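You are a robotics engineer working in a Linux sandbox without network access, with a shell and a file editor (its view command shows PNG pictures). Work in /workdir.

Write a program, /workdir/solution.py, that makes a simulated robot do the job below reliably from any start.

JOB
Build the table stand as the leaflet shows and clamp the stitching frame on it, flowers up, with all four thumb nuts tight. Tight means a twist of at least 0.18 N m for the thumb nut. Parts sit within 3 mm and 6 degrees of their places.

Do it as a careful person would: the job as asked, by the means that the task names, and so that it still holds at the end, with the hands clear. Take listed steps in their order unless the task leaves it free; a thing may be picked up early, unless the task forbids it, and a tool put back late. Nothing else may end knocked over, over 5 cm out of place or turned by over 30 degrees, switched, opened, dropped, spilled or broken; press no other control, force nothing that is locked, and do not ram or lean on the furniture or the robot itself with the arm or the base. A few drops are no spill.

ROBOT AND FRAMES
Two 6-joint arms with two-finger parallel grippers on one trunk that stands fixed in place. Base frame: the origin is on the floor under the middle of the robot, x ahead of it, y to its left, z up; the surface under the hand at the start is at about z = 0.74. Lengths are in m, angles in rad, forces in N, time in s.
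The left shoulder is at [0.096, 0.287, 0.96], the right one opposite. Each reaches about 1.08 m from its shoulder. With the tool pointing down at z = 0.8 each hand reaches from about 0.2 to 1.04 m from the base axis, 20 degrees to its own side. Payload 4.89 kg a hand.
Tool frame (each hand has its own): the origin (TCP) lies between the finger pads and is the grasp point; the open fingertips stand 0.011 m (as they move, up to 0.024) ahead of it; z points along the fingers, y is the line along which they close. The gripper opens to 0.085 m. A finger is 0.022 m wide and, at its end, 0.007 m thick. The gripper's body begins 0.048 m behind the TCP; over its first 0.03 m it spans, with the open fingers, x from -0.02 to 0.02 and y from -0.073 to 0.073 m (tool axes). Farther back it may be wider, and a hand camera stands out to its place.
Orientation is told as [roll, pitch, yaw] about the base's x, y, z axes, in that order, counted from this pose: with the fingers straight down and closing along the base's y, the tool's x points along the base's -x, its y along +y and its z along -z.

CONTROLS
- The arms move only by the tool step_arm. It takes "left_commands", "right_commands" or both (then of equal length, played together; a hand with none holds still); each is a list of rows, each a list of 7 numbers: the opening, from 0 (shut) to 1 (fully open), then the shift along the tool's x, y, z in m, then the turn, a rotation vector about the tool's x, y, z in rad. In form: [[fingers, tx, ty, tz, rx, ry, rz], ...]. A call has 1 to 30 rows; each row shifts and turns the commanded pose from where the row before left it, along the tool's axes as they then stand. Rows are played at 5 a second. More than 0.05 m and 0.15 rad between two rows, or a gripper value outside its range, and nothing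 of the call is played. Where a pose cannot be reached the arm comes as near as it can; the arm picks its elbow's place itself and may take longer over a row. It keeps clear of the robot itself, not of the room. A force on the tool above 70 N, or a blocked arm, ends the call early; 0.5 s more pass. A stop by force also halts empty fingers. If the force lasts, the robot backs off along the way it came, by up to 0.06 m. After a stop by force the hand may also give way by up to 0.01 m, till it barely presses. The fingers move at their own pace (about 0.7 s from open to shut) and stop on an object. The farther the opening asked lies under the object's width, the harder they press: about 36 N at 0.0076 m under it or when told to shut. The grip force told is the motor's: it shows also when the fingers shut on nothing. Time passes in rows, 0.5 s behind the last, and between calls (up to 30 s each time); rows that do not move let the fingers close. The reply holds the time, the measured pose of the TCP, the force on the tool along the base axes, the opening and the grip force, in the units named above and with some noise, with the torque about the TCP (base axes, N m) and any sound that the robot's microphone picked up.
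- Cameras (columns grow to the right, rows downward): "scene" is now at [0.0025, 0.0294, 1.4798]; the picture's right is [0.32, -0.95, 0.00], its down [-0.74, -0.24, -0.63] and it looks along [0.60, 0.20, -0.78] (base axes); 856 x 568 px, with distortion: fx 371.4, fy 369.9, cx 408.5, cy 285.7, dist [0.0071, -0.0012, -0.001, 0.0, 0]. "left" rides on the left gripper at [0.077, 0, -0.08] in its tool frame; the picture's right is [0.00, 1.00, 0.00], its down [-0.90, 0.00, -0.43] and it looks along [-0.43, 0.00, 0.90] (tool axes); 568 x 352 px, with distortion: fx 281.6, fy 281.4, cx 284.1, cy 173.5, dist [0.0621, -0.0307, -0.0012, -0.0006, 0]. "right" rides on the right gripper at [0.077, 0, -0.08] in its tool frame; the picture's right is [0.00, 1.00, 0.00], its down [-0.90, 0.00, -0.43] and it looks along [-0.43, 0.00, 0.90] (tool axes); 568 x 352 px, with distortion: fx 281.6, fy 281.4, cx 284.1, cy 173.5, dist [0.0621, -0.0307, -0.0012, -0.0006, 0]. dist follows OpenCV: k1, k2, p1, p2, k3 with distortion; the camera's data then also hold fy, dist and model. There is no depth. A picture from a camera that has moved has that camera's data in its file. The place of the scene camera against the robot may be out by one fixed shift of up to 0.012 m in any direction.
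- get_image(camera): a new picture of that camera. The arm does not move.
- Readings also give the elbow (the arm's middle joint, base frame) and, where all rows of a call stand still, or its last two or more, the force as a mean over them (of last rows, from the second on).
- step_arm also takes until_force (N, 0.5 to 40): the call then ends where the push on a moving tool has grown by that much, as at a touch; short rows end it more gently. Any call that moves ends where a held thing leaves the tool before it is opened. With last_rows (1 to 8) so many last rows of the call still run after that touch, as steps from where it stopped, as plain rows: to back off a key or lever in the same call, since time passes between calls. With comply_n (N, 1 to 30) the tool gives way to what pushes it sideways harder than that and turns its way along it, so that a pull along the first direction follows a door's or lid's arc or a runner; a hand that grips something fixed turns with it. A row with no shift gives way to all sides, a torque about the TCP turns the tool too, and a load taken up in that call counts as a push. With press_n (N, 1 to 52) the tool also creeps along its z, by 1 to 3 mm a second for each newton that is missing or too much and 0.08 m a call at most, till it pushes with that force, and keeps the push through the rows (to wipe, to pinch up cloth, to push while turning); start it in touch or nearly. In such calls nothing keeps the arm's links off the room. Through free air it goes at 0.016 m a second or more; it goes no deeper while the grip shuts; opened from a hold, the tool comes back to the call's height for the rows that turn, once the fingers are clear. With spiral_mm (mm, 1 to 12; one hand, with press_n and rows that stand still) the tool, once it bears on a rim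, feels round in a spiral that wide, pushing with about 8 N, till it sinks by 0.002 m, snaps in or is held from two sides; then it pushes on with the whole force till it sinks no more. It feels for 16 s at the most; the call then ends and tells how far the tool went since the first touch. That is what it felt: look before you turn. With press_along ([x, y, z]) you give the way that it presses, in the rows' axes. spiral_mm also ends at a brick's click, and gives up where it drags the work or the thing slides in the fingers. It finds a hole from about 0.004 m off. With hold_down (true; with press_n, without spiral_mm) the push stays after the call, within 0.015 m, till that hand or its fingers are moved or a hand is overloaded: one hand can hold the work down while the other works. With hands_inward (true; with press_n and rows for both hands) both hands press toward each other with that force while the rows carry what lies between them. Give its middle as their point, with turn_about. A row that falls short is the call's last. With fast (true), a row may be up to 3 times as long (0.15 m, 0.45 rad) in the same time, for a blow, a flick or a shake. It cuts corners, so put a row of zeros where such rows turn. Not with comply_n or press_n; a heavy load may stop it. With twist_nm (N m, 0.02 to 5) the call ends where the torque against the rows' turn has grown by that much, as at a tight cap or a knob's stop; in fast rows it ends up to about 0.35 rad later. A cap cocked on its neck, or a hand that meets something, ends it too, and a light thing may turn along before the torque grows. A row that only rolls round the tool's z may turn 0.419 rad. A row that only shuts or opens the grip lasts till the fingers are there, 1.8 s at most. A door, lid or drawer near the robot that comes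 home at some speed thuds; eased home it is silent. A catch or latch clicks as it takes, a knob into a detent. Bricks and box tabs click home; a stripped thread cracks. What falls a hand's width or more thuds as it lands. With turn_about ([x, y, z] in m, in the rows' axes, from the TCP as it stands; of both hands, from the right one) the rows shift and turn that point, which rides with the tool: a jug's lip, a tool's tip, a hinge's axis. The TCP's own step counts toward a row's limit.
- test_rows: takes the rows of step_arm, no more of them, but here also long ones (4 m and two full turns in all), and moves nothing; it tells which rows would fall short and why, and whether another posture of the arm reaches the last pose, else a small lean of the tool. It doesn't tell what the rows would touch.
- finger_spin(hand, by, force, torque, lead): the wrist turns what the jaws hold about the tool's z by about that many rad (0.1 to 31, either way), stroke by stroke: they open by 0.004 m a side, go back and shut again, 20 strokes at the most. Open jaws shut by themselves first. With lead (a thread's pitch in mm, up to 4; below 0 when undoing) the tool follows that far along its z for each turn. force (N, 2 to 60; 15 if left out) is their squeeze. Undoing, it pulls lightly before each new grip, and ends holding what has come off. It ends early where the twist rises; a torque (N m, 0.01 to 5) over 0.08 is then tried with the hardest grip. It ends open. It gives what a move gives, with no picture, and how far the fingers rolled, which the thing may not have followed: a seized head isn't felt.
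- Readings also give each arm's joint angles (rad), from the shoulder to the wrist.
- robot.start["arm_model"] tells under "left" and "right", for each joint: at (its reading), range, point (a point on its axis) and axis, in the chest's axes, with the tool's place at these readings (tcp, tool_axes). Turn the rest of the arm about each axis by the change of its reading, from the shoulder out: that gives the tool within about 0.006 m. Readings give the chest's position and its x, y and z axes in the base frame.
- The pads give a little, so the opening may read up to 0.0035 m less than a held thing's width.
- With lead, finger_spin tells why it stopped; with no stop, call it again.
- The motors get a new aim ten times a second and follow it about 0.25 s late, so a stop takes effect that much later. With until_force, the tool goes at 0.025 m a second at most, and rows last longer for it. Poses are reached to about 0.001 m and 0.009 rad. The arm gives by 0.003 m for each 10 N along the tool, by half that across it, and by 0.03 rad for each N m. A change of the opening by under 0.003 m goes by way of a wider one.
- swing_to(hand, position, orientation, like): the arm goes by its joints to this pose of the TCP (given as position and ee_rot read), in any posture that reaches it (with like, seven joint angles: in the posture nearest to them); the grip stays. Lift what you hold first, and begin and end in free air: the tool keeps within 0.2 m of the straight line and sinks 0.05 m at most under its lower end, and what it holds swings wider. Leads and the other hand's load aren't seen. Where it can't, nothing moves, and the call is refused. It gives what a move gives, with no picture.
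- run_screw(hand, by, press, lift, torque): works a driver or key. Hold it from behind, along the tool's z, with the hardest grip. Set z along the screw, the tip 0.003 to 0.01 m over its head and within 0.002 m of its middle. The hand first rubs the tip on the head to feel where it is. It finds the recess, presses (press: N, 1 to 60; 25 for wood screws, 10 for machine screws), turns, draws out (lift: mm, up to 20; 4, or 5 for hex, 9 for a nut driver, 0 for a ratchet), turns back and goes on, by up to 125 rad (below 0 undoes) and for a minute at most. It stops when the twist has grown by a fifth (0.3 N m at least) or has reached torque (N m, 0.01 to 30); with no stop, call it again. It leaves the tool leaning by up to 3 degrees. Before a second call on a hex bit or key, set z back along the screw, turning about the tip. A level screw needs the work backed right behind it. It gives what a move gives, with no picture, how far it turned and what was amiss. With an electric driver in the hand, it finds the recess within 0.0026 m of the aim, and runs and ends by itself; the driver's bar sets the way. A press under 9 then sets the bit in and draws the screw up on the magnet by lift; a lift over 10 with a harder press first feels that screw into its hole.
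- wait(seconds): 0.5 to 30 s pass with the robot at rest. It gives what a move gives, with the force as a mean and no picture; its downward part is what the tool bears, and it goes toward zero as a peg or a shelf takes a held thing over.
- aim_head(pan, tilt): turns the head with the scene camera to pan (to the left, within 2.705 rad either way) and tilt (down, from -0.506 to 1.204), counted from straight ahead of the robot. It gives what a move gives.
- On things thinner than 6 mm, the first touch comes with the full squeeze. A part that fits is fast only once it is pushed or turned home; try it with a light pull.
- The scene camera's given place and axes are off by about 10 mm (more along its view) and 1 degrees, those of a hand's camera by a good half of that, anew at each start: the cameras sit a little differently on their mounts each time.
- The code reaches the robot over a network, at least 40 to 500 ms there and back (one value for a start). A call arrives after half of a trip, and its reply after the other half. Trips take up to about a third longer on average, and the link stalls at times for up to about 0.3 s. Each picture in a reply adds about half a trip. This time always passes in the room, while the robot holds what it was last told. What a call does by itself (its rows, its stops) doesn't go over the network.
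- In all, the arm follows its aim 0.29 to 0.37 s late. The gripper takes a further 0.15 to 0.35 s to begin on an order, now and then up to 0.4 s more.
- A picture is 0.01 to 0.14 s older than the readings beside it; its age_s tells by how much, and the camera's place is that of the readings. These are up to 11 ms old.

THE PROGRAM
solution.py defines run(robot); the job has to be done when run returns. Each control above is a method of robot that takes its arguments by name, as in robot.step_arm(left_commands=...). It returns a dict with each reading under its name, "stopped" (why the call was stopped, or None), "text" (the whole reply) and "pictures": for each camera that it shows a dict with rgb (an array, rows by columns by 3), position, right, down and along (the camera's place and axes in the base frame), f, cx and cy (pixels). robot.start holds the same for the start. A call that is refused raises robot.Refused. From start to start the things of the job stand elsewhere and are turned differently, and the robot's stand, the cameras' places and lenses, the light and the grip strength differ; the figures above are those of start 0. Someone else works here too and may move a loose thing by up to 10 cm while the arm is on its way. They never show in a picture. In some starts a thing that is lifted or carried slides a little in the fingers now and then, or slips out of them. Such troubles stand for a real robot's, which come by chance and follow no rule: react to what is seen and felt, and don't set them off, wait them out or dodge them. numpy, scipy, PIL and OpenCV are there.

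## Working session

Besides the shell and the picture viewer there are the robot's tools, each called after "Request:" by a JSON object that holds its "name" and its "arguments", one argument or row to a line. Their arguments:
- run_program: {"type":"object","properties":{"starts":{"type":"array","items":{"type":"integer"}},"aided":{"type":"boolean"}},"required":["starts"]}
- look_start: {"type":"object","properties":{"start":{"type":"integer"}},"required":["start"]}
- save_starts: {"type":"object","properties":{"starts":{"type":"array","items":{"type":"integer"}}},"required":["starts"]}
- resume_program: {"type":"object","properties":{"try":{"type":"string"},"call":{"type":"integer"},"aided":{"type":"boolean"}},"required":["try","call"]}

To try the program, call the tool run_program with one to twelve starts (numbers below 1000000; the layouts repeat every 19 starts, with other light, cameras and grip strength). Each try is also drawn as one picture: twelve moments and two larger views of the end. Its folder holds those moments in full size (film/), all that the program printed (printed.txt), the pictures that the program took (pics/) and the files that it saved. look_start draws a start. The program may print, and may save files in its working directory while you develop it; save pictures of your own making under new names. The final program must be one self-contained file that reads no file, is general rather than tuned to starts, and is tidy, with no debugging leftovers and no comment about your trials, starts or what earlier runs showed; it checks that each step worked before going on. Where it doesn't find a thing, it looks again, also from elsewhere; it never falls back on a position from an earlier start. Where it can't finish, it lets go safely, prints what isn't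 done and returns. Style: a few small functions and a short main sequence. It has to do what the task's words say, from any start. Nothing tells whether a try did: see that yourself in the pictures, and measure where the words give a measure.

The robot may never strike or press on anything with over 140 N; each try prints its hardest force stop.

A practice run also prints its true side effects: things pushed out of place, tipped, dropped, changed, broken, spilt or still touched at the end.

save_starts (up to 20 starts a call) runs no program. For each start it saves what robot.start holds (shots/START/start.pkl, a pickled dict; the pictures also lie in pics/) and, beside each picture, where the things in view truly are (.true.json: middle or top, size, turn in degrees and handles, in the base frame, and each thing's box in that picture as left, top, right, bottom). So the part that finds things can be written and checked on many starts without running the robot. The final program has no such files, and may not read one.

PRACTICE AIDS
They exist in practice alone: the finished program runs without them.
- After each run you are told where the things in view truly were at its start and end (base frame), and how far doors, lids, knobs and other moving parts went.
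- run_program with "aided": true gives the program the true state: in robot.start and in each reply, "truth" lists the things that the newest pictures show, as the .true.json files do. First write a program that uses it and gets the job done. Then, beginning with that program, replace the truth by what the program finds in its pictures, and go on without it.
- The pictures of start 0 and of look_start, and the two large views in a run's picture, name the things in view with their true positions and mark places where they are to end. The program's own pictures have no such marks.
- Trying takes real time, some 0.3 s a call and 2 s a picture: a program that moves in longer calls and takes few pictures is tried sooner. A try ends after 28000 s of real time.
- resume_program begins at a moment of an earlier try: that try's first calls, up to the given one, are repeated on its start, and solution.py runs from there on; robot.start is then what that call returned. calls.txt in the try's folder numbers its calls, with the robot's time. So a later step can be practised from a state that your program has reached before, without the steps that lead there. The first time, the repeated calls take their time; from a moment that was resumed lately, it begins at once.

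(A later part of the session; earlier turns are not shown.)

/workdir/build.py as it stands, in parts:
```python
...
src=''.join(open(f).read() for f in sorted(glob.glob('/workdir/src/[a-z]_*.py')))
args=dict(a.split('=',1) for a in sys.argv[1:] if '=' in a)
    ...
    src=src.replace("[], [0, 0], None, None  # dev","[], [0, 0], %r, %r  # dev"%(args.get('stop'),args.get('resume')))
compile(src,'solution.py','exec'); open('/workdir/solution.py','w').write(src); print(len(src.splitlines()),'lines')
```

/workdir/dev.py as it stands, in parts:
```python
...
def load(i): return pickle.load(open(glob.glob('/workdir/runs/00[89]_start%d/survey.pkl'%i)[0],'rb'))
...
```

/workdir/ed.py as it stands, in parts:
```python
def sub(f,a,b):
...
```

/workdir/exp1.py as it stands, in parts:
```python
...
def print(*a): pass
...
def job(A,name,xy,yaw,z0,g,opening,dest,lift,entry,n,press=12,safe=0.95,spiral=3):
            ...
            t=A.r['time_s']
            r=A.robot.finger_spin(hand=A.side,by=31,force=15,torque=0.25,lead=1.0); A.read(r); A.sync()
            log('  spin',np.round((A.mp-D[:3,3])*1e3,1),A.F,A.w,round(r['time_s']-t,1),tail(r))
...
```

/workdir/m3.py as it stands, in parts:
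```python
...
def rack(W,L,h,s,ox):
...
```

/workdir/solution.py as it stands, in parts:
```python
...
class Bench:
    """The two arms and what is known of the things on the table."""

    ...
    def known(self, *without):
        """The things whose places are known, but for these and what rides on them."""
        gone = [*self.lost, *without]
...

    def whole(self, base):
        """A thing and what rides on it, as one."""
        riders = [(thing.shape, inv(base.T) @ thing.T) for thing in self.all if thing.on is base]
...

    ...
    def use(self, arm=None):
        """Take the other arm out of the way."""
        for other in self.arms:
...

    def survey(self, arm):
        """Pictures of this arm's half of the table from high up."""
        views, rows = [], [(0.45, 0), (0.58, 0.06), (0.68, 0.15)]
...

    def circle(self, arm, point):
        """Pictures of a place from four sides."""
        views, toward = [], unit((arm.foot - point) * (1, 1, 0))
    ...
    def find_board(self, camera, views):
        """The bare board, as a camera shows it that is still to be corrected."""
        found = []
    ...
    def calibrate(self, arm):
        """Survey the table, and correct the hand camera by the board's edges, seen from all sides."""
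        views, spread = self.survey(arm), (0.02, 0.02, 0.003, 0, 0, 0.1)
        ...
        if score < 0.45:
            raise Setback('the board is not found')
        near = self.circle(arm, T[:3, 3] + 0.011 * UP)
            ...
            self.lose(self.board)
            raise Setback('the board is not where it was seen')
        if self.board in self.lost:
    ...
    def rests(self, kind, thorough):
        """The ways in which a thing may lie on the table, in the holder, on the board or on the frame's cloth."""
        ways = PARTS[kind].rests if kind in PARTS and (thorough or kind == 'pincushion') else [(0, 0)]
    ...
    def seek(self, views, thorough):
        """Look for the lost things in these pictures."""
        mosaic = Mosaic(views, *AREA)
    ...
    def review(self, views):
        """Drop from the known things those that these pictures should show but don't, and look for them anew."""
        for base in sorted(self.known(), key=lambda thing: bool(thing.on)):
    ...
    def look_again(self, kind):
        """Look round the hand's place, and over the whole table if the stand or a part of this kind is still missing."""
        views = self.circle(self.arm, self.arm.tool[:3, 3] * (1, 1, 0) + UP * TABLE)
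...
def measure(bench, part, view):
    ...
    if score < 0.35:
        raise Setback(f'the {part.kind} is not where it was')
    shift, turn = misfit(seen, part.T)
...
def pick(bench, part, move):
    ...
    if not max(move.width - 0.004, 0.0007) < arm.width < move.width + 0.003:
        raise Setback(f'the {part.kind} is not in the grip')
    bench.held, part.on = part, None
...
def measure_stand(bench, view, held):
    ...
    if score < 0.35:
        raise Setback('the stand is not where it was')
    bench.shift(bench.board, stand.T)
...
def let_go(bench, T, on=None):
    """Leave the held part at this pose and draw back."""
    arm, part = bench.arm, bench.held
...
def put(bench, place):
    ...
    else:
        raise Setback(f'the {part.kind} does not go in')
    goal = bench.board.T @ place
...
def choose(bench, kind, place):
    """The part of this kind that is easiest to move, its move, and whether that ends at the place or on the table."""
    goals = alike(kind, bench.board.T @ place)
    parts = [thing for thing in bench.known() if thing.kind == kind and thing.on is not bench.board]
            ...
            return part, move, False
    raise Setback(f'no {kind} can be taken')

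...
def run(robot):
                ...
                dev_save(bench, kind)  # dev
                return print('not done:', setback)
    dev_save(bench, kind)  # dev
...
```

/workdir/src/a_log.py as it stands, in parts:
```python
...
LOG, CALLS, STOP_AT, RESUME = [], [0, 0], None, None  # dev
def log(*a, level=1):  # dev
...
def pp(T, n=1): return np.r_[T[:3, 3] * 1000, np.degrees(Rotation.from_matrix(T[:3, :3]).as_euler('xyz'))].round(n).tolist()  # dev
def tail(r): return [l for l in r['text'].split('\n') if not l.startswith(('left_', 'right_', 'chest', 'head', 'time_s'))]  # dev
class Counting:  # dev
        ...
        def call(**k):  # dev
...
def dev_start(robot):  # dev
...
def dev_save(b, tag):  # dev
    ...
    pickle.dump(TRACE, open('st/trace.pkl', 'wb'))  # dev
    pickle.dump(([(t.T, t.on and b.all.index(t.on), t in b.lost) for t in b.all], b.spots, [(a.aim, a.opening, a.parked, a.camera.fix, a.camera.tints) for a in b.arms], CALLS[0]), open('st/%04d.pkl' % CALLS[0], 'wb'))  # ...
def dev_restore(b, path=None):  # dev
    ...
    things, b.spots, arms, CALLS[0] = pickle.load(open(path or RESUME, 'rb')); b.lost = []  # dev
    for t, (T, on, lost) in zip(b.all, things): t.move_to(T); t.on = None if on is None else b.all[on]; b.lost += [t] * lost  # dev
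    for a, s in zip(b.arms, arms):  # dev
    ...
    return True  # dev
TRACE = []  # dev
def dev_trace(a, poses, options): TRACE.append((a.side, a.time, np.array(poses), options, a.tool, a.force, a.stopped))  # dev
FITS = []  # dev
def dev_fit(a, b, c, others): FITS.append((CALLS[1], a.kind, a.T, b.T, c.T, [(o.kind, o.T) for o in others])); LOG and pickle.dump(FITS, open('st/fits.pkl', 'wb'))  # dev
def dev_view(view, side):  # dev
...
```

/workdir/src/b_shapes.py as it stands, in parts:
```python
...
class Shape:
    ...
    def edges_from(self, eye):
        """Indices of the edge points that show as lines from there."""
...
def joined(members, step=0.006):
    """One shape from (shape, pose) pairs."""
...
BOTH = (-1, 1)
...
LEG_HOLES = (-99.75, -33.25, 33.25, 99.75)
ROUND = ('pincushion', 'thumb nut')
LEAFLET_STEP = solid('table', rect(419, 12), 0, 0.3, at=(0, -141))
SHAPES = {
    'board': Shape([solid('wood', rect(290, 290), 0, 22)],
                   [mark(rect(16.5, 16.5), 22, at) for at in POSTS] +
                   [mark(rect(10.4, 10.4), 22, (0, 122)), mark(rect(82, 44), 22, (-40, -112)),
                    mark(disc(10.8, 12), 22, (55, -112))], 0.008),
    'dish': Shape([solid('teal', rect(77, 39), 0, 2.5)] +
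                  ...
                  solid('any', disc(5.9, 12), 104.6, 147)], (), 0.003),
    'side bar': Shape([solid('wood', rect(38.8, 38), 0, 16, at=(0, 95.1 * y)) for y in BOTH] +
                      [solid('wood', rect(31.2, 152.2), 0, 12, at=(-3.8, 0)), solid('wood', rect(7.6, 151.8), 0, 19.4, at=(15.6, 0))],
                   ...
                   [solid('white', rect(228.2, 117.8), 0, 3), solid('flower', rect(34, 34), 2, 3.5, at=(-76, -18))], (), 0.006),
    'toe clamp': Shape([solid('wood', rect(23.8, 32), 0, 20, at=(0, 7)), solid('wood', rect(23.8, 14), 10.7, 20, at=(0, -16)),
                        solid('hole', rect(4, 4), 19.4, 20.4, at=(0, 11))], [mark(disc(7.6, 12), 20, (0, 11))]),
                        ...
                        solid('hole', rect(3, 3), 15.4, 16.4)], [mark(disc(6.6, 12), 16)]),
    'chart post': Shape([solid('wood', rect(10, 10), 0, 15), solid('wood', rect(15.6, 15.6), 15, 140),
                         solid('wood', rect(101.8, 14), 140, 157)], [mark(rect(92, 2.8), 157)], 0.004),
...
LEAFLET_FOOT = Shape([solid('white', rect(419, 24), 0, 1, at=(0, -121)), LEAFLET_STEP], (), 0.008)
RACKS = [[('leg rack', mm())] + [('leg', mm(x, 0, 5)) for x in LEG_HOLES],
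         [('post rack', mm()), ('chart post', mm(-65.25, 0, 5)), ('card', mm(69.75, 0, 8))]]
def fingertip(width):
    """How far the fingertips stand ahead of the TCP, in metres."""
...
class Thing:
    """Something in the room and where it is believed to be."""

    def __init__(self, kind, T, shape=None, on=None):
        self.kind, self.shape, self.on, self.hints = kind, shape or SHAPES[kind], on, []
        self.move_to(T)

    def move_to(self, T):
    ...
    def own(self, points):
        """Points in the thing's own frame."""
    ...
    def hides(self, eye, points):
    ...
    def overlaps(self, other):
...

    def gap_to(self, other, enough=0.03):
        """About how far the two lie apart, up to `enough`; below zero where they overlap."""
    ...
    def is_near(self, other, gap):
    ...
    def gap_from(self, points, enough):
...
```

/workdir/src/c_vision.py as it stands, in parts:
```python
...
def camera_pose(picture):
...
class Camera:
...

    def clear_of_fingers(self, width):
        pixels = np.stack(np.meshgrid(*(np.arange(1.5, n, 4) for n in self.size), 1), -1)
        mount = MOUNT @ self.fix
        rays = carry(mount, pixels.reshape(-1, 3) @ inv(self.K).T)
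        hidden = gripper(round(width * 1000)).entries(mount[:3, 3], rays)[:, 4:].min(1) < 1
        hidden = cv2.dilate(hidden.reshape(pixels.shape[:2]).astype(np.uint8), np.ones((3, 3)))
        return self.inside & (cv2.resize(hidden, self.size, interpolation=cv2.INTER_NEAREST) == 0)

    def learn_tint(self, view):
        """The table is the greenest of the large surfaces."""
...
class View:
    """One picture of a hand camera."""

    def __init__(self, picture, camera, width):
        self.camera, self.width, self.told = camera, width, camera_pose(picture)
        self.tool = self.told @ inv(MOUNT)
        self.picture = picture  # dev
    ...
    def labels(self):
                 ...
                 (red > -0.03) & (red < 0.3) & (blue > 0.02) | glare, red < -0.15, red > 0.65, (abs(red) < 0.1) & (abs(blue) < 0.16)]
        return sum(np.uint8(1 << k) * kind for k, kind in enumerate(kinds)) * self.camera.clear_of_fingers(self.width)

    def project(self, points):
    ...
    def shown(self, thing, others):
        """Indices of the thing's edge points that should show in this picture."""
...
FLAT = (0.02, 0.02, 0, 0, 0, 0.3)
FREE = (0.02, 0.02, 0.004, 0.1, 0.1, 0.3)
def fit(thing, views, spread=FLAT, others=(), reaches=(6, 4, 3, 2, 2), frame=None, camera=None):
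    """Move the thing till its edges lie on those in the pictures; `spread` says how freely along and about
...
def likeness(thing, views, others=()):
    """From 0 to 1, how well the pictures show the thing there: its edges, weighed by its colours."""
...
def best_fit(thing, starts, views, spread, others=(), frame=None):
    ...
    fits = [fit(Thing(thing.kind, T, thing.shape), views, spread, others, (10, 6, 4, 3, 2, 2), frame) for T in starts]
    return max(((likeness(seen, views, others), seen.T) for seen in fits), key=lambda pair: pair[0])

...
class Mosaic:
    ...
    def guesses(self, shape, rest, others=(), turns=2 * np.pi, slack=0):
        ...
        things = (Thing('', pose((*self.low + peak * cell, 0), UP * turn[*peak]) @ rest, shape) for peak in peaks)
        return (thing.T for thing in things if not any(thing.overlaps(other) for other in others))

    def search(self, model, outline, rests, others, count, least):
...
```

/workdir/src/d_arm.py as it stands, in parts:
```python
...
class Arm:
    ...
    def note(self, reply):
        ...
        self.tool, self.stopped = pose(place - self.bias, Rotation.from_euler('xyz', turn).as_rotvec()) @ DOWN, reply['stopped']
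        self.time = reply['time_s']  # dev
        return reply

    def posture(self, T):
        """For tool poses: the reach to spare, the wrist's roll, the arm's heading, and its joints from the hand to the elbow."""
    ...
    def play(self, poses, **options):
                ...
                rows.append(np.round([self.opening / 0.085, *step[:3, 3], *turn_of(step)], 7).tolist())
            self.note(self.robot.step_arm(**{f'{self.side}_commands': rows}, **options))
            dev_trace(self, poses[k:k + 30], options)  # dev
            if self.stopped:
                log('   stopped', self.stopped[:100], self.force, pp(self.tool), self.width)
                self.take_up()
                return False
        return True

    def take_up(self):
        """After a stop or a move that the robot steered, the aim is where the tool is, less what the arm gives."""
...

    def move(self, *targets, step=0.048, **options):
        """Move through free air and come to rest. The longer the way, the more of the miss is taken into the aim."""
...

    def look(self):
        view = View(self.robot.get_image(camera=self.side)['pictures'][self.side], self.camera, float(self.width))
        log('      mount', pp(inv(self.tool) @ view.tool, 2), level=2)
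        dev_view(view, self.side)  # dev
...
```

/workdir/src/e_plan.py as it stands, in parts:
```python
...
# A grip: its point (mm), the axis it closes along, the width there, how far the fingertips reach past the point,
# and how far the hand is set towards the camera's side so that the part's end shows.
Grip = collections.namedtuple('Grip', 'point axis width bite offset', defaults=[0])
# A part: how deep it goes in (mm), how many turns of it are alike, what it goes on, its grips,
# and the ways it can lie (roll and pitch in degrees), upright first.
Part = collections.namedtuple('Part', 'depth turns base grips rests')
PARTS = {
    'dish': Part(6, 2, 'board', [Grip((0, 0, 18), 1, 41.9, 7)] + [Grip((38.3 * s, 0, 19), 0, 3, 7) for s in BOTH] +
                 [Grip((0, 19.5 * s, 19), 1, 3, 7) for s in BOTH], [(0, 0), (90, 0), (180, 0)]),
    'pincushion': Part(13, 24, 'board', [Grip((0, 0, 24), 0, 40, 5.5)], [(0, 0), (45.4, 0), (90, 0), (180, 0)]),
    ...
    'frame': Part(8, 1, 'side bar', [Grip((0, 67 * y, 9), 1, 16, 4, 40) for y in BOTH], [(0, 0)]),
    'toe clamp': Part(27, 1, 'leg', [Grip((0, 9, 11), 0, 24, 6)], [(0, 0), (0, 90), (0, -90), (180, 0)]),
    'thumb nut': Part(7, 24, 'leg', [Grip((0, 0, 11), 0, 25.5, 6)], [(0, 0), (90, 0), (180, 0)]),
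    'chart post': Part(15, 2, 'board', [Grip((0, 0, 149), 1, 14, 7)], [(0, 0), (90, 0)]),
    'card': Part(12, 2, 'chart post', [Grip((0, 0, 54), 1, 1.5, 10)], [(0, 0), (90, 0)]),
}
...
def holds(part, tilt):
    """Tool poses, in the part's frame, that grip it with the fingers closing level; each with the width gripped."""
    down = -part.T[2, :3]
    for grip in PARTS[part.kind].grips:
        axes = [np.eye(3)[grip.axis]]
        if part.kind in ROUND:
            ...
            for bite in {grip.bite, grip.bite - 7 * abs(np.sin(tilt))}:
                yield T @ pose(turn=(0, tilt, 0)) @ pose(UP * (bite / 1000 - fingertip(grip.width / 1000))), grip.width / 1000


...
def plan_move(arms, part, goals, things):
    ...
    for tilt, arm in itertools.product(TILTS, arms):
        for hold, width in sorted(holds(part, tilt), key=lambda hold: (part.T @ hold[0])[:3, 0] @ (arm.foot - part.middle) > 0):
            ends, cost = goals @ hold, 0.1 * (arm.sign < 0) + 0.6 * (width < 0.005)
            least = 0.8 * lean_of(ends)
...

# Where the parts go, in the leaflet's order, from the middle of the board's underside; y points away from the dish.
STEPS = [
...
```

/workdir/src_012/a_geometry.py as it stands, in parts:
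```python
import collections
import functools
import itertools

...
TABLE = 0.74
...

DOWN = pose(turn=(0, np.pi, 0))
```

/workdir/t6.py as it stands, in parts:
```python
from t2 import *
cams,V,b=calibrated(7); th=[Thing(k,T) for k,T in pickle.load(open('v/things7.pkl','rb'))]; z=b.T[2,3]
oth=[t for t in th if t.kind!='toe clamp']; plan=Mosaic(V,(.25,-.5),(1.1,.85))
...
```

```bash
cd /workdir && cat > e1.py <<'E'
from ed import *
# ---- vision
sub('c_vision.py','''    def clear_of_fingers(self, width):
''','''    def clear_of_hand(self, width, load):
''')
sub('c_vision.py','''[:, 4:].min(1) < 1
''','''[:, 4:].min(1) < 1
        if load:
            hidden |= load.hides(mount[:3, 3], rays)
''')
sub('c_vision.py','''    """One picture of a hand camera."""

    def __init__(self, picture, camera, width):
        self.camera, self.width, self.told = camera, width, camera_pose(picture)
''','''    """One picture of a hand camera. The fingers are masked out, and so is the load if it is given."""

    def __init__(self, picture, camera, width, load=None):
        self.camera, self.width, self.load, self.told = camera, width, load, camera_pose(picture)
''')
sub('c_vision.py','''        return sum(np.uint8(1 << k) * kind for k, kind in enumerate(kinds)) * self.camera.clear_of_fingers(self.width)
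''','''        return sum(np.uint8(1 << k) * kind for k, kind in enumerate(kinds)) * self.camera.clear_of_hand(self.width, self.load)
''')
sub('c_vision.py','''        return (thing.T for thing in things if not any(thing.overlaps(other) for other in others))
''','''        return (thing.T for thing in things if thing.is_borne(others) and not any(thing.overlaps(other) for other in others))
''')
sub('b_shapes.py','''    def gap_to(self, other''','''    def is_borne(self, others):
        """Whether the table or one of the others is right under it."""
        foot = np.array([[*self.middle[:2], self.low[2]]])
        return self.low[2] < TABLE + 0.012 or any(other.gap_from(foot, 0.01) < 0.006 for other in others)

    def gap_to(self, other''')
# ---- arm
sub('d_arm.py','''    def look(self):
        view = View(self.robot.get_image(camera=self.side)['pictures'][self.side], self.camera, float(self.width))
''','''    def look(self, masked=None):
        view = View(self.robot.get_image(camera=self.side)['pictures'][self.side], self.camera, float(self.width), masked)
''')
sub('d_arm.py','''            self.note(self.robot.step_arm(**{f'{self.side}_commands': rows}, **options))
''','''            self.call('step_arm', **{f'{self.side}_commands': rows}, **options)
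''')
sub('d_arm.py','''    def posture(self, T):''','''    def call(self, control, **arguments):
        try:
            self.note(getattr(self.robot, control)(**arguments))
        except self.robot.Refused as refusal:
            raise Setback(f'{control} was refused: {refusal}') from None

    def posture(self, T):''')
sub('d_arm.py','''        self.time = reply['time_s']  # dev
        return reply
''','''        self.time, self.reply = reply['time_s'], reply  # dev
''')
# ---- plan
sub('e_plan.py',"""[Grip((0, 9, 11), 0, 24, 6)], [(0, 0), (0, 90), (0, -90), (180, 0)]),""",
"""[Grip((0, 9, 11), 0, 24, 6), Grip((0, 0, 14), 1, 46, 5)], [(0, 0), (0, 90), (0, -90), (-90, 0), (180, 0)]),""")
sub('e_plan.py',"""[Grip((0, 0, 149), 1, 14, 7)], [(0, 0), (90, 0)]),""","""[Grip((0, 0, 149), 1, 14, 7), Grip((0, 0, 105), 0, 16, 7)], [(90, 0)]),""")
sub('e_plan.py',"""1, 1.5, 10)], [(0, 0), (90, 0)]),""","""1, 1.5, 10)], [(90, 0)]),""")
sub('e_plan.py',"""# and the ways it can lie (roll and pitch in degrees), upright first.""","""# and the ways it can lie (roll and pitch in degrees), the most upright first.""")
sub('e_plan.py','''                yield T @ pose(turn=(0, tilt, 0)) @ pose(UP * (bite / 1000 - fingertip(grip.width / 1000))), grip.width / 1000
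''','''                yield T @ pose(turn=(0, tilt, 0)) @ pose(UP * (bite / 1000 - fingertip(grip.width / 1000))), grip.width / 1000, 0.6 * (rank > 0)
''')
sub('e_plan.py','''    """Tool poses, in the part's frame, that grip it with the fingers closing level; each with the width gripped."""
    down = -part.T[2, :3]
    for grip in PARTS[part.kind].grips:
''','''    """Tool poses, in the part's frame, that grip it with the fingers closing level; each with its width and its cost."""
    down = -part.T[2, :3]
    for grip in PARTS[part.kind].grips:
''')
sub('e_plan.py','grip.width / 1000, 0.6 * (rank > 0)','grip.width / 1000, grip.cost')
sub('e_plan.py','''# and how far the hand is set towards the camera's side so that the part's end shows.
Grip = collections.namedtuple('Grip', 'point axis width bite offset', defaults=[0])''','''# how far the hand is set towards the camera's side so that the part's end shows, and what speaks against it.
Grip = collections.namedtuple('Grip', 'point axis width bite offset cost', defaults=[0, 0])''')
sub('e_plan.py',"0, 3, 7) for s in BOTH] +","0, 3, 7, cost=0.6) for s in BOTH] +")
sub('e_plan.py',"1, 3, 7) for s in BOTH],","1, 3, 7, cost=0.6) for s in BOTH],")
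sub('e_plan.py',"Grip((0, 0, 14), 1, 46, 5)]","Grip((0, 0, 14), 1, 46, 5, cost=0.6)]")
sub('e_plan.py',"Grip((0, 0, 105), 0, 16, 7)]","Grip((0, 0, 105), 0, 16, 7, cost=0.6)]")
sub('e_plan.py',"for hold, width in sorted(","for hold, width, cost in sorted(")
sub('e_plan.py',"ends, cost = goals @ hold, 0.1 * (arm.sign < 0) + 0.6 * (width < 0.005)","ends, cost = goals @ hold, cost + 0.1 * (arm.sign < 0)")
sub('e_plan.py','''# Where the parts go,''','''def sits(part, T):
    """Whether the part is at this pose; a nut may be anywhere along its thread."""
    shift, turn = part.middle - Thing(part.kind, T).middle, turn_of(inv(T) @ part.T)
    shift[2] *= 0.4 if part.kind == 'thumb nut' else 1
    return norm(shift) < 0.003 and norm(turn[:2] if part.kind in ROUND else turn) < 0.1


# Where the parts go,''')
E
python e1.py && cat > src/f_bench.py <<'E'


# ---------------------------------------------------------------- knowing where things are

LOOSE = {'frame': 1, 'side bar': 2, 'dish': 1, 'pincushion': 1, 'holder': 1, 'toe clamp': 4, 'thumb nut': 4}
AREA = (0.25, -0.5), (1.1, 0.85)


class Bench:
    """The two arms and what is known of the things on the table."""

    def __init__(self, robot):
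        self.arms = [Arm(robot, side) for side in ('left', 'right')]
        self.board = Thing('board', np.eye(4))
        self.all = [self.board, Thing('leaflet', np.eye(4))]
        for rack, *contents in RACKS:
            self.all.append(rack := Thing(*rack))
            for kind, seat in contents:
                self.all.append(Thing(kind, seat, on=rack, seats={rack: seat}))
        self.all += [Thing(kind, np.eye(4)) for kind, count in LOOSE.items() for _ in range(count)]
        self.lost, self.spots = [thing for thing in self.all if not thing.on], []
        self.arm, self.held = self.arms[0], None

    def known(self, *without):
        """The things whose places are known, but for these and what rides on them."""
        gone = [*self.lost, *without]
        return [thing for thing in self.all if thing not in gone and thing.on not in gone and thing is not self.held]

    def mounted(self, kind, place):
        """The part of this kind that sits at this place of the stand, or None."""
        there = (self.board.T @ place)[:3, 3]
        return next((t for t in self.known() if t.on is self.board and t.kind == kind and norm(t.T[:3, 3] - there) < 0.02), None)

    def whole(self, base):
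        """A thing and what rides on it, as one."""
        riders = [(thing.shape, inv(base.T) @ thing.T) for thing in self.all if thing.on is base]
        return Thing(base.kind, base.T, joined([(base.shape, np.eye(4))] + riders) if riders else base.shape)

    def shift(self, base, T):
        change = T @ inv(base.T)
        for thing in self.all:
            if base in (thing, thing.on):
                thing.move_to(change @ thing.T)

    def lose(self, thing):
        thing.on = None
        self.lost += [thing] * (thing not in self.lost)

    def found(self, thing, T):
        self.shift(thing, T)
        self.lost.remove(thing)

    def go(self, target, arm=None):
        (arm or self.arm).travel(target, [thing for thing in self.all if thing is not self.held])

    def use(self, arm):
        """Take the other arm out of the way."""
        for other in self.arms:
            if other is not arm and not other.parked:
                self.go(other.park, other)
            other.parked = other is not arm
        self.arm = arm
        return arm

    def survey(self, arm):
        """Pictures of this arm's half of the table from high up."""
        views, rows = [], [(0.45, 0), (0.58, 0.06), (0.68, 0.15)]
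        self.use(arm).opening = 0 if arm.load else 0.085
        for y, order in zip((0.15 + 0.43 * arm.sign, 0.13 + 0.15 * arm.sign), (1, -1)):
            for x, ahead in rows[::order]:
                self.go(arm.looking((x, y, 1.15), (x + ahead, y, TABLE)))
                views.append(arm.look(arm.load))
        return views

    def circle(self, arm, point):
        """Pictures of a place from four sides."""
        views, toward = [], unit((arm.foot - point) * (1, 1, 0))
        self.use(arm).opening = 0 if arm.load else 0.085
        for turn, back in ((-1.9, 0.12), (-0.6, 0.2), (0.6, 0.06), (1.9, 0.12)):
            heading = np.arctan2(-toward[1], -toward[0]) + turn
            for k, height in itertools.product(np.arange(0, 0.4, 0.02), (1.06, 1.12, 1.18)):
                eye = point * (1, 1, 0) + k * toward - back * level(heading) + UP * height
                T = arm.looking(eye, point + 0.3 * k * toward - 0.02 * level(heading), heading)
                if arm.spare(T) > 0.02 and arm.is_free(T[None], self.known()):
                    self.go(T)
                    views.append(arm.look(arm.load))
                    break
        return views

    def find_board(self, camera, views):
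        """The bare board, as a camera shows it that is still to be corrected."""
        found = []
        for T in itertools.islice(Mosaic(views, *AREA).guesses(self.board.shape, pose(UP * TABLE), (), np.pi / 2, 3), 4):
            board = fit(Thing('board', T), views, reaches=(12, 8, 6, 4, 3), camera=camera)
            found.append((likeness(board, views), board.T))
            camera.fix = np.eye(4)
        log('  board', [(round(s, 2), pp(T)) for s, T in found])
        return best(found + [(0, None)])

    def calibrate(self, arm):
        """Survey the table, and correct the hand camera by the board's edges, seen from all sides."""
        views, first = self.survey(arm), self.board in self.lost
        for view in views:
            arm.camera.learn_tint(view)
        score, T = self.find_board(arm.camera, views) if first else (1, self.board.T)
        if score < 0.45:
            raise Setback('the board is not found')
        near, spread = self.circle(arm, T[:3, 3] + 0.011 * UP), (0.02, 0.02, 0.003 * first, 0, 0, 0.1)
        board = fit(Thing('board', T), near, spread, reaches=(16, 12, 8, 6, 4), camera=arm.camera)
        board = max((Thing('board', board.T @ mm(yaw=90 * k)) for k in range(4)), key=lambda thing: likeness(thing, near))
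        fit(board, views + near, spread, reaches=(4, 3, 2, 2, 2), camera=arm.camera)
        log('  calibrated', arm.side, pp(board.T), round(likeness(board, near), 2), pp(arm.camera.fix))
        if likeness(board, near) < 0.7:
            arm.camera.fix = np.eye(4)
            self.lose(self.board)
            raise Setback('the board is not where it was seen')
        if first:
            self.found(self.board, board.T)
        for view in views + near:
            del view.labels
        return views + near

    def rests(self, kind, thorough):
        """The ways in which a thing may lie on the table, in the holder, on the board or on the frame's cloth."""
        ways = PARTS[kind].rests if kind in PARTS and (thorough or kind == 'pincushion') else [(0, 0)]
        heights = [0] + [0.022] * (thorough and kind in PARTS)
        heights += [0.127] * (thorough and kind in PARTS and any(thing.kind == 'frame' and thing.on for thing in self.all))
        places = [*itertools.product(ways, heights)] + [((0, 0), 0.007)] * (kind == 'pincushion')
        return [resting(kind, way, self.board.T[2, 3] + height) for way, height in places]

    def sight(self, thing, views, spread=FLAT):
        """How well and where the pictures show a thing near its believed pose; a card's lean in its slot is left out."""
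        seen = self.whole(thing) if thing is self.board else thing
        others = self.known(thing) if thing is self.board else [other for other in self.known() if other is not thing]
        fits = []
        for lean in (0, -0.035, 0.035, -0.07, 0.07) if thing.kind == 'card' else (0,):
            score, T = best_fit(seen, [thing.T @ pose(turn=(lean, 0, 0))], views, spread, others)
            fits.append((score, T @ pose(turn=(-lean, 0, 0))))
        return best(fits)

    def recall(self, part, views):
        """Look for a lost part in and over the seats that it came from or was to go to."""
        others = self.known()
        for base, seat in part.seats.items():
            there = Thing(part.kind, base.T @ seat)
            if base not in others or any(other.kind == part.kind and other.overlaps(there) for other in others):
                continue
            starts = [shifted(there.T, UP * z) @ pose(turn=(lean, 0, 0))
                      for z in np.arange(0, PARTS[part.kind].depth + 4, 5) / 1000 for lean in (0, -0.06, 0.06)]
            score, T = best_fit(there, starts, best_views(there, views, others, 3), FREE, others)
            log('  recall', part.kind, base.kind, round(score, 2), pp(inv(there.T) @ T))
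            if score > 0.45:
                self.found(part, T)
                if sits(part, there.T):
                    part.on = base
                    part.move_to(there.T)
                return

    def seek(self, views, thorough):
        """Look for the lost things in these pictures."""
        mosaic = Mosaic(views, *AREA)
        for kind in dict.fromkeys(thing.kind for thing in self.all if thing in self.lost):
            for thing in [thing for thing in self.lost if thing.kind == kind]:
                self.recall(thing, views)
            if lost := [thing for thing in self.lost if thing.kind == kind]:
                outline, least = (LEAFLET_FOOT, 0.25) if kind == 'leaflet' else (SHAPES[kind], 0.45 + 0.05 * thorough)
                found = mosaic.search(self.whole(lost[0]), outline, self.rests(kind, thorough), self.known(), len(lost), least)
                for thing, seen in zip(lost, found):
                    self.found(thing, seen.T)
        return mosaic

    def get_to_know(self):
        """Correct both cameras, then find every thing and the places of the table where a part may be set down."""
        views = []
        for arm in self.arms:
            views += keep_trying(lambda: self.calibrate(arm), lambda: arm.settle(), 3)
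        self.spots = self.seek(views, False).bare_spots(self.board.T[2, 3])
        if self.lost:
            self.seek(views, True)
        self.spots += [thing.middle[:2] for thing in self.known() if thing.kind in PARTS and not thing.on]

    def shows(self, thing, views):
        """The pictures that should show the thing best; none if even these would show little of it."""
        others = [other for other in self.known() if other is not thing]
        near = best_views(thing, views, others, 3)
        edges = near and len(thing.shape.edges_from(thing.own(near[0].T[:3, 3])))
        return near if near and len(near[0].shown(thing, others)) > 0.25 * edges + 12 else []

    def review(self, views):
        """Drop from the known things those that these pictures should show but don't, and look for them anew."""
        for thing in sorted(self.known(), key=lambda thing: bool(thing.on)):
            if thing.on is not self.board and thing in self.known() and (near := self.shows(thing, views)):
                score, T = self.sight(thing, near)
                log('  review', thing.kind, round(score, 2), pp(inv(thing.T) @ T))
                if score > (0.2 if thing.kind == 'leaflet' else 0.3 if thing.on else 0.42):
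                    self.shift(thing, T)
                else:
                    self.lose(thing)
        if self.lost:
            self.seek(views, True)

    def look_again(self, kind):
        """Look round the hand's place, and over the whole table if the stand or a part of this kind is still missing."""
        first = self.arm
        views = self.circle(first, first.tool[:3, 3] * (1, 1, 0) + UP * TABLE)
        self.review(views)
        if any(thing.kind in (kind, 'board') and thing is not self.held for thing in self.all if thing not in self.known()):
            self.review(views + [view for arm in sorted(self.arms, key=lambda arm: arm is first) for view in self.survey(arm)])


def keep_trying(action, remedy, times):
    """Do the action; after each setback apply the remedy and do it anew."""
    for attempt in range(times):
        try:
            if attempt:
                remedy()
            return action()
        except Setback as setback:
            log('SETBACK', str(setback)[:150])
            if attempt == times - 1:
                raise
E
cat > src/g_job.py <<'E'


# ---------------------------------------------------------------- measuring from close by

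def measure(bench, part, view):
    """Correct a lying part's pose; True if it was about right."""
    spin = 0.2 * (part.kind not in ROUND or lean_of(part.T) > 0.2)
    score, T = bench.sight(part, [view], (0.004, 0.004, 0, 0, 0, spin))
    log('  seen', round(score, 2), pp(inv(part.T) @ T))
    dev_fit(part, T, bench.known(part))  # dev
    if score < 0.35:
        raise Setback(f'the {part.kind} is not where it was')
    before = part.T
    part.move_to(T)
    return sits(part, before)


def measure_in_hand(arm, view, trust=1.09):
    """Correct where the held part sits in the fingers; False if it is not seen there. It is taken to have slid,
    or to have turned as well, only where that fits clearly better."""
    held, roll, fits = arm.carried(view.tool), 0.04 if arm.load.kind == 'frame' else 0.002, []
    for slide, pitch in ((0, 0), (0.003, 0), (0.003, 0.05)):
        changes = itertools.product((0, 1.5 * slide, 3 * slide), (0, -3 * pitch, 3 * pitch))
        starts = [shifted(view.tool, -UP * down) @ pose(turn=(0, turn, 0)) @ arm.load.T for down, turn in set(changes)]
        fits.append(best_fit(held, starts, [view], (0.002, 0.0002, slide, roll, pitch, 0.003), (), view.tool))
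    score, T = fits[np.argmax([score / trust ** k for k, (score, _) in enumerate(fits)])]
    log('  in hand', round(score, 2), pp(inv(view.tool) @ T @ inv(arm.load.T)), 'of', *[round(s, 2) for s, _ in fits])
    dev_fit(held, T, [])  # dev
    if score > 0.35:
        arm.load.move_to(inv(view.tool) @ T)
    return score > 0.35


def measure_stand(bench, view, hiding=()):
    """Correct the stand's pose; False if it is not where it was."""
    others = [*bench.known(bench.board), *hiding]
    stand = fit(bench.whole(bench.board), [view], (0.001, 0.001, 0, 0, 0, 0.005), others, (6, 4, 3, 2, 2))
    score = likeness(stand, [view], others)
    log('  stand', round(score, 2), len(view.shown(stand, others)), pp(inv(bench.board.T) @ stand.T, 2))
    if score > 0.35:
        bench.shift(bench.board, stand.T)
    return score > 0.35


def measure_seat(bench, view, held, seat):
    """The seat's pose in the room, by the edges of just those parts that take the held one."""
    kind, goal = PARTS[held.kind].base, Thing(held.kind, bench.board.T @ seat)
    bases = [thing for thing in bench.known() if thing.kind == kind and thing.is_near(goal, 0.005)]
    base = Thing(kind, bench.board.T, joined([(thing.shape, inv(bench.board.T) @ thing.T) for thing in bases], 0.003))
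    others = [thing for thing in bench.known() if thing not in bases] + [held]
    fit(base, [view], (0.0003, 0.0003, 0, 0, 0, 0.02 if kind == 'chart post' else 0.001), others, (3, 2, 2))
    log('  seat', round(likeness(base, [view], others), 2), len(view.shown(base, others)), pp(inv(goal.T) @ base.T @ seat, 2))
    return base.T @ seat


def is_seen_sitting(bench, part, views):
    """Whether the pictures show the part at the pose that it is believed to have."""
    spin = 0.1 * (part.kind not in ROUND)
    fits = [bench.sight(part, views, spread) for spread in ((0.002, 0.002, 0, 0, 0, spin), (0.002, 0.002, 0.003, 0.05, 0.05, spin))]
    score, T = fits[int(fits[1][0] > 1.3 * fits[0][0])]
    log('  placed', part.kind, round(score, 2), pp(inv(part.T) @ T), 'of', *[round(s, 2) for s, _ in fits])
    dev_fit(part, T, bench.known(part))  # dev
    return score > 0.4 and sits(Thing(part.kind, T), part.T)


# ---------------------------------------------------------------- feeling a part into its seat

def peck(arm, T, depth, tries):
    """Dip the load into its opening, where that was seen and round about; gives the tool's end pose once it goes in."""
    for k in range(tries):
        here = shifted(T, 0.0006 * np.sqrt(k) * level(2.4 * k))
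        arm.move(shifted(here, UP * (depth + 0.003)), step=0.01)
        here = shifted(here, (here - arm.tool)[:3, :3] @ arm.load.T[:3, 3] * (1, 1, 0))
        dip, torque = [shifted(here, UP * (depth - z / 1000)) for z in (-1, 1, 3.3, 5.5, 5.5)], arm.torque
        arm.play(dip, until_force=25)
        sunk, cocked = T[2, 3] + depth - arm.tool[2, 3], is_wide(arm.load) and norm(arm.torque - torque) > 0.13
        log('    peck', k, pp(pose(-T[:3, 3]) @ arm.tool @ inv(T) @ pose(T[:3, 3]), 2), 'F', arm.force, 'M', arm.torque - torque, arm.time)
        if sunk > 0.0033 and not cocked:
            return here
        T = shifted(T, UP * max(0, -sunk - 0.001))
    arm.play([shifted(arm.aim, UP * (arm.tool - arm.aim)[2, 3])])


def is_wide(part):
    return part.kind in ('side bar', 'frame')


def spiral(arm, T, depth):
    """Feel round on the rim for the opening; gives the tool's end pose if the load sinks in."""
    arm.move(shifted(T, UP * (max(depth, arm.tool[2, 3] - T[2, 3]) + 0.0015)), step=0.01)
    arm.play([arm.aim] * 2, press_n=9, spiral_mm=4, press_along=(-arm.aim[2, :3]).tolist())
    arm.take_up()
    log('    spiral', pp(pose(-T[:3, 3]) @ arm.tool @ inv(T) @ pose(T[:3, 3]), 2), arm.force, arm.time, tail(arm.reply))
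    if arm.tool[2, 3] < T[2, 3] + depth - 0.003:
        return shifted(arm.aim, UP * (T - arm.aim)[2, 3])


def lower(arm, T, depth):
    """Lower the load till it sits with the tool at T; False if it sticks much higher up."""
    end = shifted(T, -0.002 * UP)
    for force in (8, 18):
        arm.play(arm.between(arm.aim, end, 0.003) + [end] * 2, until_force=force)
        log('    lower', pp(pose(-T[:3, 3]) @ arm.tool @ inv(T) @ pose(T[:3, 3]), 2), arm.force, arm.torque, arm.time)
        if arm.tool[2, 3] < T[2, 3] + 0.002:
            break
    return arm.tool[2, 3] < T[2, 3] + 0.4 * depth


def insert(arm, T, depth):
    """Bring the load into a seat of this depth, with the tool to end at about T; False if it does not go in."""
    end = peck(arm, T, depth, 9 if is_wide(arm.load) else 4)
    if end is None and not is_wide(arm.load):
        end = spiral(arm, T, depth)
    return end is not None and lower(arm, end, depth)


def spin(arm):
    """Turn a nut down by some strokes; True once it is tight."""
    arm.call('finger_spin', hand=arm.side, by=31, force=15, torque=TWIST, lead=1)
    arm.take_up()
    log('    spin', pp(arm.tool), arm.force, arm.width, arm.time, tail(arm.reply))
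    if arm.stopped and 'torque asked for' not in arm.stopped:
        raise Setback(f'the nut does not turn: {arm.stopped}')
    return bool(arm.stopped)


def start_thread(arm, T, depth):
    """Set the nut on the stud and give it its first turns."""
    arm.move(shifted(T, UP * (depth + 0.003)), step=0.01)
    arm.play([shifted(T, UP * (depth - z)) for z in (0, 0.002, 0.002, 0.002)])
    log('    on stud', (arm.tool - T)[:3, 3] * 1000, arm.force)
    spin(arm)
    return True


# ---------------------------------------------------------------- picking and putting

TWIST = 0.26


def reach_for(bench, part, move):
    """Look at the part from close by and bring the open fingers round it; gives the tool's pose there."""
    arm = bench.use(move.arm)
    arm.opening = move.opening
    bench.go(backed(part.T @ move.hold, 0.075))
    if part.on is bench.board:
        if not measure_stand(bench, arm.look()):
            raise Setback('the stand is not where it was')
    elif not measure(bench, part, arm.look()):
        arm.move(backed(part.T @ move.hold, 0.075))
        measure(bench, part, arm.look())
    T = part.T @ move.hold
    arm.move(backed(T, 0.05), T, until_force=8)
    return T


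def grip(part, move):
    move.arm.grip(0)
    log('  gripped', round(float(move.arm.width) * 1000, 1), 'of', move.width * 1000, move.arm.force, move.arm.time)
    if not max(move.width - 0.004, 0.0007) < move.arm.width < move.width + 0.003:
        raise Setback(f'the {part.kind} is not in the grip')


def pick(bench, part, move):
    """Grip the part and lift it off."""
    arm, T = move.arm, reach_for(bench, part, move)
    miss = (inv(T) @ arm.tool)[:3, 3] * (1, 0, 1)
    grip(part, move)
    bench.held, part.on = part, None
    arm.load, arm.gripped = Thing(part.kind, inv(move.hold @ pose(miss))), float(arm.width)
    arm.move(shifted(arm.aim, UP * 0.03), step=0.011)


def draw_back(arm, opening):
    arm.grip(opening)
    arm.move(backed(arm.aim, 0.025), backed(arm.aim, 0.085), step=0.03)


def let_go(bench, T, on=None):
    """Leave the held part at this pose and draw back."""
    arm, part = bench.arm, bench.held
    part.move_to(T)
    arm.load, bench.held, part.on = None, None, on
    draw_back(arm, max(arm.gripped + 0.008, float(arm.width)))


def put(bench, seat):
    """Fit the held part into its seat on the stand, and see that it sits there."""
    arm, part = bench.arm, bench.held
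    depth, feel = PARTS[part.kind].depth / 1000, start_thread if part.kind == 'thumb nut' else insert
    part.seats, trust = {**part.seats, bench.board: seat}, 1.09
    for _ in range(4):
        bench.go(shifted(bench.board.T @ seat @ inv(arm.load.T), UP * (depth + 0.015)))
        view = arm.look()
        if not measure_in_hand(arm, view, trust):
            raise Setback(f'the {part.kind} is not seen in the hand')
        held = arm.carried(view.tool)
        if not measure_stand(bench, view, [held]):
            bench.look_again('board')
        elif feel(arm, dev_offset(measure_seat(bench, view, held, seat)) @ inv(arm.load.T), depth):
            break
        else:
            trust = 1.02
    else:
        raise Setback(f'the {part.kind} does not go in')
    let_go(bench, shifted(bench.board.T @ seat, UP * 0.003 * (part.kind == 'thumb nut')), bench.board)
    if not is_seen_sitting(bench, part, [arm.look()]):
        bench.lose(part)
        raise Setback(f'the {part.kind} does not sit in its place')


def set_down(bench, goal):
    """Put the held part on the table, or back into its rack."""
    arm = bench.arm
    bench.go(shifted(goal @ inv(arm.load.T), UP * 0.03))
    measure_in_hand(arm, arm.look())
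    insert(arm, goal @ inv(arm.load.T), 0.012)
    let_go(bench, goal)


def recover(bench, kind):
    """After a setback: free the hand, look at the place again, and put back what is still held."""
    arm = bench.arm
    arm.settle()
    if arm.load and 0.6 * arm.gripped < arm.width < arm.gripped + 0.004:
        arm.move(shifted(arm.aim, UP * 0.045), step=0.01)
    else:
        if bench.held:
            bench.lose(bench.held)
        arm.load = bench.held = None
        draw_back(arm, min(max(arm.opening, float(arm.width) + 0.008), 0.085))
    bench.look_again(kind)
    if bench.held:
        set_down(bench, bench.held.T)


# ---------------------------------------------------------------- the job

def plan_set_down(bench, part, goals):
    """A move to a bare place of the table from which the part can go on to one of the goals; failing that,
    one that leaves it more nearly upright; or None."""
    things, halfway = bench.known(part), None
    spots = [spot for spot in sorted(bench.spots, key=lambda spot: norm(spot - part.middle[:2]))
             if all(thing.gap_from(np.array([[*spot, TABLE + 0.005]]), 0.06) > 0.045 for thing in things)]
    for rest, spot in itertools.product(PARTS[part.kind].rests, spots[:7]):
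        lying = resting(part.kind, rest, bench.board.T[2, 3])
        gain, yaws = lying[2, 2] - part.T[2, 2], 1 if part.kind in ROUND and rest[0] % 180 == 0 else 12
        stops = [pose((*spot, 0), UP * np.pi / 6 * k) @ lying for k in range(yaws) if gain > -0.3]
        stops = [T for T in stops if all(Thing(part.kind, T).gap_to(thing) > 0.01 for thing in things)]
        for _ in range(3):
            if not (move := stops and plan_move(bench.arms, part, np.concatenate([alike(part.kind, T) for T in stops]), things)):
                break
            if plan_move(bench.arms, Thing(part.kind, move.goal), goals, things):
                return move
            halfway = halfway or gain > 0.3 and move
            stops = [T for T in stops if not any(np.allclose(same, move.goal) for same in alike(part.kind, T))]
    return halfway


def choose(bench, kind, place):
    """The part of this kind that is easiest to move, its move, and whether that ends at the place or on the table.
    One that lies in the way at the place comes first."""
    goals = alike(kind, bench.board.T @ place)
    parts = [thing for thing in bench.known() if thing.kind == kind and thing.on is not bench.board]
    parts = [part for part in parts if part.is_near(Thing(kind, goals[0]), 0.02)] or parts
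    moves = [(move.cost, part, move) for part in parts if (move := plan_move(bench.arms, part, goals, bench.known()))]
    if moves:
        return *min(moves, key=lambda entry: entry[0])[1:], True
    for part in parts:
        if move := plan_set_down(bench, part, goals):
            return part, move, False
    raise Setback(f'no {kind} can be taken')


def mount(bench, kind, place):
    """Take a part of this kind to this place of the stand, by way of the table if it needs another grip."""
    for _ in range(4):
        if part := bench.mounted(kind, place):
            return part
        part, move, direct = choose(bench, kind, place)
        seat = inv(bench.board.T) @ move.goal
        log(kind, pp(place, 0), direct, round(move.cost, 2), move.arm.side, pp(part.T), pp(inv(move.hold)), round(move.opening, 3), '' if direct else pp(move.goal))
        pick(bench, part, move)
        dev_drop(bench)  # dev
        if direct:
            put(bench, seat)
        else:
            set_down(bench, move.goal)
    raise Setback(f'no grip takes the {kind} to its place')


def visit(bench, part):
    """Bring the open fingers round a part that is on the stand; gives the move and the tool's pose."""
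    move = plan_move(bench.arms, part, part.T[None], bench.known())
    if not move:
        raise Setback(f'the {part.kind} on the stand cannot be reached')
    log('visit', part.kind, round(move.cost, 2), move.arm.side)
    return move, reach_for(bench, part, move)


def square_up(bench, clamp):
    """Straighten a loose clamp on its stud by gripping it once."""
    move, _ = visit(bench, clamp)
    grip(clamp, move)
    draw_back(move.arm, move.width + 0.008)


def tighten(bench, nut, place):
    """Turn a nut that is on its stud down till it is tight."""
    nut.move_to(bench.board.T @ place @ mm(z=1.5))
    move, T = visit(bench, nut)
    bench.lose(nut)
    for _ in range(5):
        if spin(move.arm):
            bench.found(nut, bench.board.T @ place)
            nut.on = bench.board
            return draw_back(move.arm, float(move.arm.width))
        move.arm.opening = float(move.arm.width)
        move.arm.move(T)
    raise Setback('the nut does not get tight')


def fasten(bench, kind, place):
    """Put a nut on this stud, over a straight clamp, and make it tight."""
    if not bench.mounted(kind, place):
        under = (bench.board.T @ place)[:3, 3]
        square_up(bench, min((t for t in bench.known() if t.kind == 'toe clamp'), key=lambda t: norm(t.middle - under)))
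    tighten(bench, mount(bench, kind, place), place)


def build(bench, left):
    """Work through the steps, and strike each off once it is done."""
    if not dev_restore(bench):  # dev
        bench.get_to_know()
    for kind, places in STEPS:
        step = fasten if kind == 'thumb nut' else mount
        for place in sorted(places, key=lambda T: -norm((bench.board.T @ T)[:3, 3] - bench.arms[0].foot)):
            if RESUME and bench.mounted(kind, place): left.remove(kind); continue  # dev
            dev_save(bench, kind)  # dev
            if kind == STOP_AT: raise Setback('stop')  # dev
            keep_trying(lambda: step(bench, kind, place), lambda: recover(bench, kind), 6)
            left.remove(kind)
    dev_save(bench, kind)  # dev
    dev_end(bench)  # dev


def inspect(bench):
    """The parts that pictures from all sides do not show in their places."""
    views = bench.circle(bench.arms[0], bench.board.middle + 0.07 * UP)
    bench.shift(bench.board, bench.sight(bench.board, views)[1])
    parts = [(part, bench.shows(part, views)) for part in bench.known() if part.on is bench.board]
    return [part.kind for part, near in parts if near and not is_seen_sitting(bench, part, near)]


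def withdraw(bench):
    """Put back what is held, and take both hands clear."""
    with contextlib.suppress(Setback):
        bench.arm.settle()
        if bench.held:
            bench.arm.move(shifted(bench.arm.aim, UP * 0.045), step=0.01)
            set_down(bench, bench.held.T)
        draw_back(bench.arm, min(float(bench.arm.width) + 0.008, 0.085))
    with contextlib.suppress(Setback):
        bench.use(None)


def run(robot):
    robot = dev_start(robot)  # dev
    bench = Bench(robot)
    left = [kind for kind, places in STEPS for _ in places]
    try:
        build(bench, left)
        left = inspect(bench)
    except Setback as setback:
        print('stopped:', setback)
    withdraw(bench)
    print('not done: ' + ', '.join(left) if left else 'the stand is built and the frame is clamped')
E
cat > e2.py <<'E'
from ed import *
sub('a_geometry.py','import collections\n','import collections\nimport contextlib\n')
sub('a_geometry.py','''DOWN = pose(''','''def best(pairs):
    """Of (score, value) pairs, the one with the highest score."""
    return max(pairs, key=lambda pair: pair[0])


DOWN = pose(''')
sub('c_vision.py',"return max(((likeness(seen, views, others), seen.T) for seen in fits), key=lambda pair: pair[0])","return best((likeness(seen, views, others), seen.T) for seen in fits)")
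sub('b_shapes.py','''    """Something in the room and where it is believed to be."""

    def __init__(self, kind, T, shape=None, on=None):
        self.kind, self.shape, self.on, self.hints = kind, shape or SHAPES[kind], on, []
''','''    """Something in the room: where it is believed to be, what it rides on, and its seats on other things."""

    def __init__(self, kind, T, shape=None, on=None, seats=None):
        self.kind, self.shape, self.on, self.seats = kind, shape or SHAPES[kind], on, seats or {}
''')
sub('d_arm.py','''    def move(self, *targets''','''    def settle(self):
        self.call('wait', seconds=1)
        self.take_up()

    def move(self, *targets''')
sub('d_arm.py','''                self.take_up()
                return False
''','''                self.take_up()
                if self.load and self.width < 0.6 * self.gripped:
                    raise Setback(f'the {self.load.kind} slipped out')
                return False
''')
sub('a_log.py',"def dev_fit(a, b, c, others): FITS.append((CALLS[1], a.kind, a.T, b.T, c.T, [","def dev_fit(a, b, others): FITS.append((CALLS[1], a.kind, a.T, b, b, [")
sub('a_log.py',"TRACE = []  # dev\n","""TRACE, DEV = [], {}  # dev
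def dev_offset(T): return shifted(T, DEV.get('offset', 0) / 1000 * level(np.random.rand() * 7))  # dev
def dev_drop(b):  # dev
    if b.held.kind in DEV.get('drop', {}):  # dev
        x, y, z = DEV['drop'].pop(b.held.kind); b.go(shifted(b.arm.aim, (0, 0, 0.1))); b.go(shifted(b.arm.aim, (x, y, z - 0.1))); b.arm.grip(b.arm.gripped + .02); b.arm.grip(0); raise Setback('dev drop')  # dev
def dev_end(b):  # dev
    for place in STEPS[6][1] * DEV.get('retorque', 0): tighten(b, b.mounted('thumb nut', place), place)  # dev
""")
sub('a_log.py',"t in b.lost) for t in b.all], b.spots,","t in b.lost, {b.all.index(k): v for k, v in t.seats.items()}) for t in b.all], b.spots,")
sub('a_log.py',"for t, (T, on, lost) in zip(b.all, things): t.move_to(T);","for t, (T, on, lost, *seats) in zip(b.all, things): t.move_to(T); t.seats = {b.all[k]: v for k, v in seats[0].items()} if seats else t.seats;")
sub('/workdir/build.py',"compile(src","src=src.replace('TRACE, DEV = [], {}','TRACE, DEV = [], '+args.get('dev','{}'))\nif 'final' in sys.argv: src=src.replace('dev_offset(measure_seat(bench, view, held, seat))','measure_seat(bench, view, held, seat)').replace('\\n        bench.get_to_know()','\\n    bench.get_to_know()')\ncompile(src")
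E
python e2.py && python build.py
```

```text
1473 lines
```

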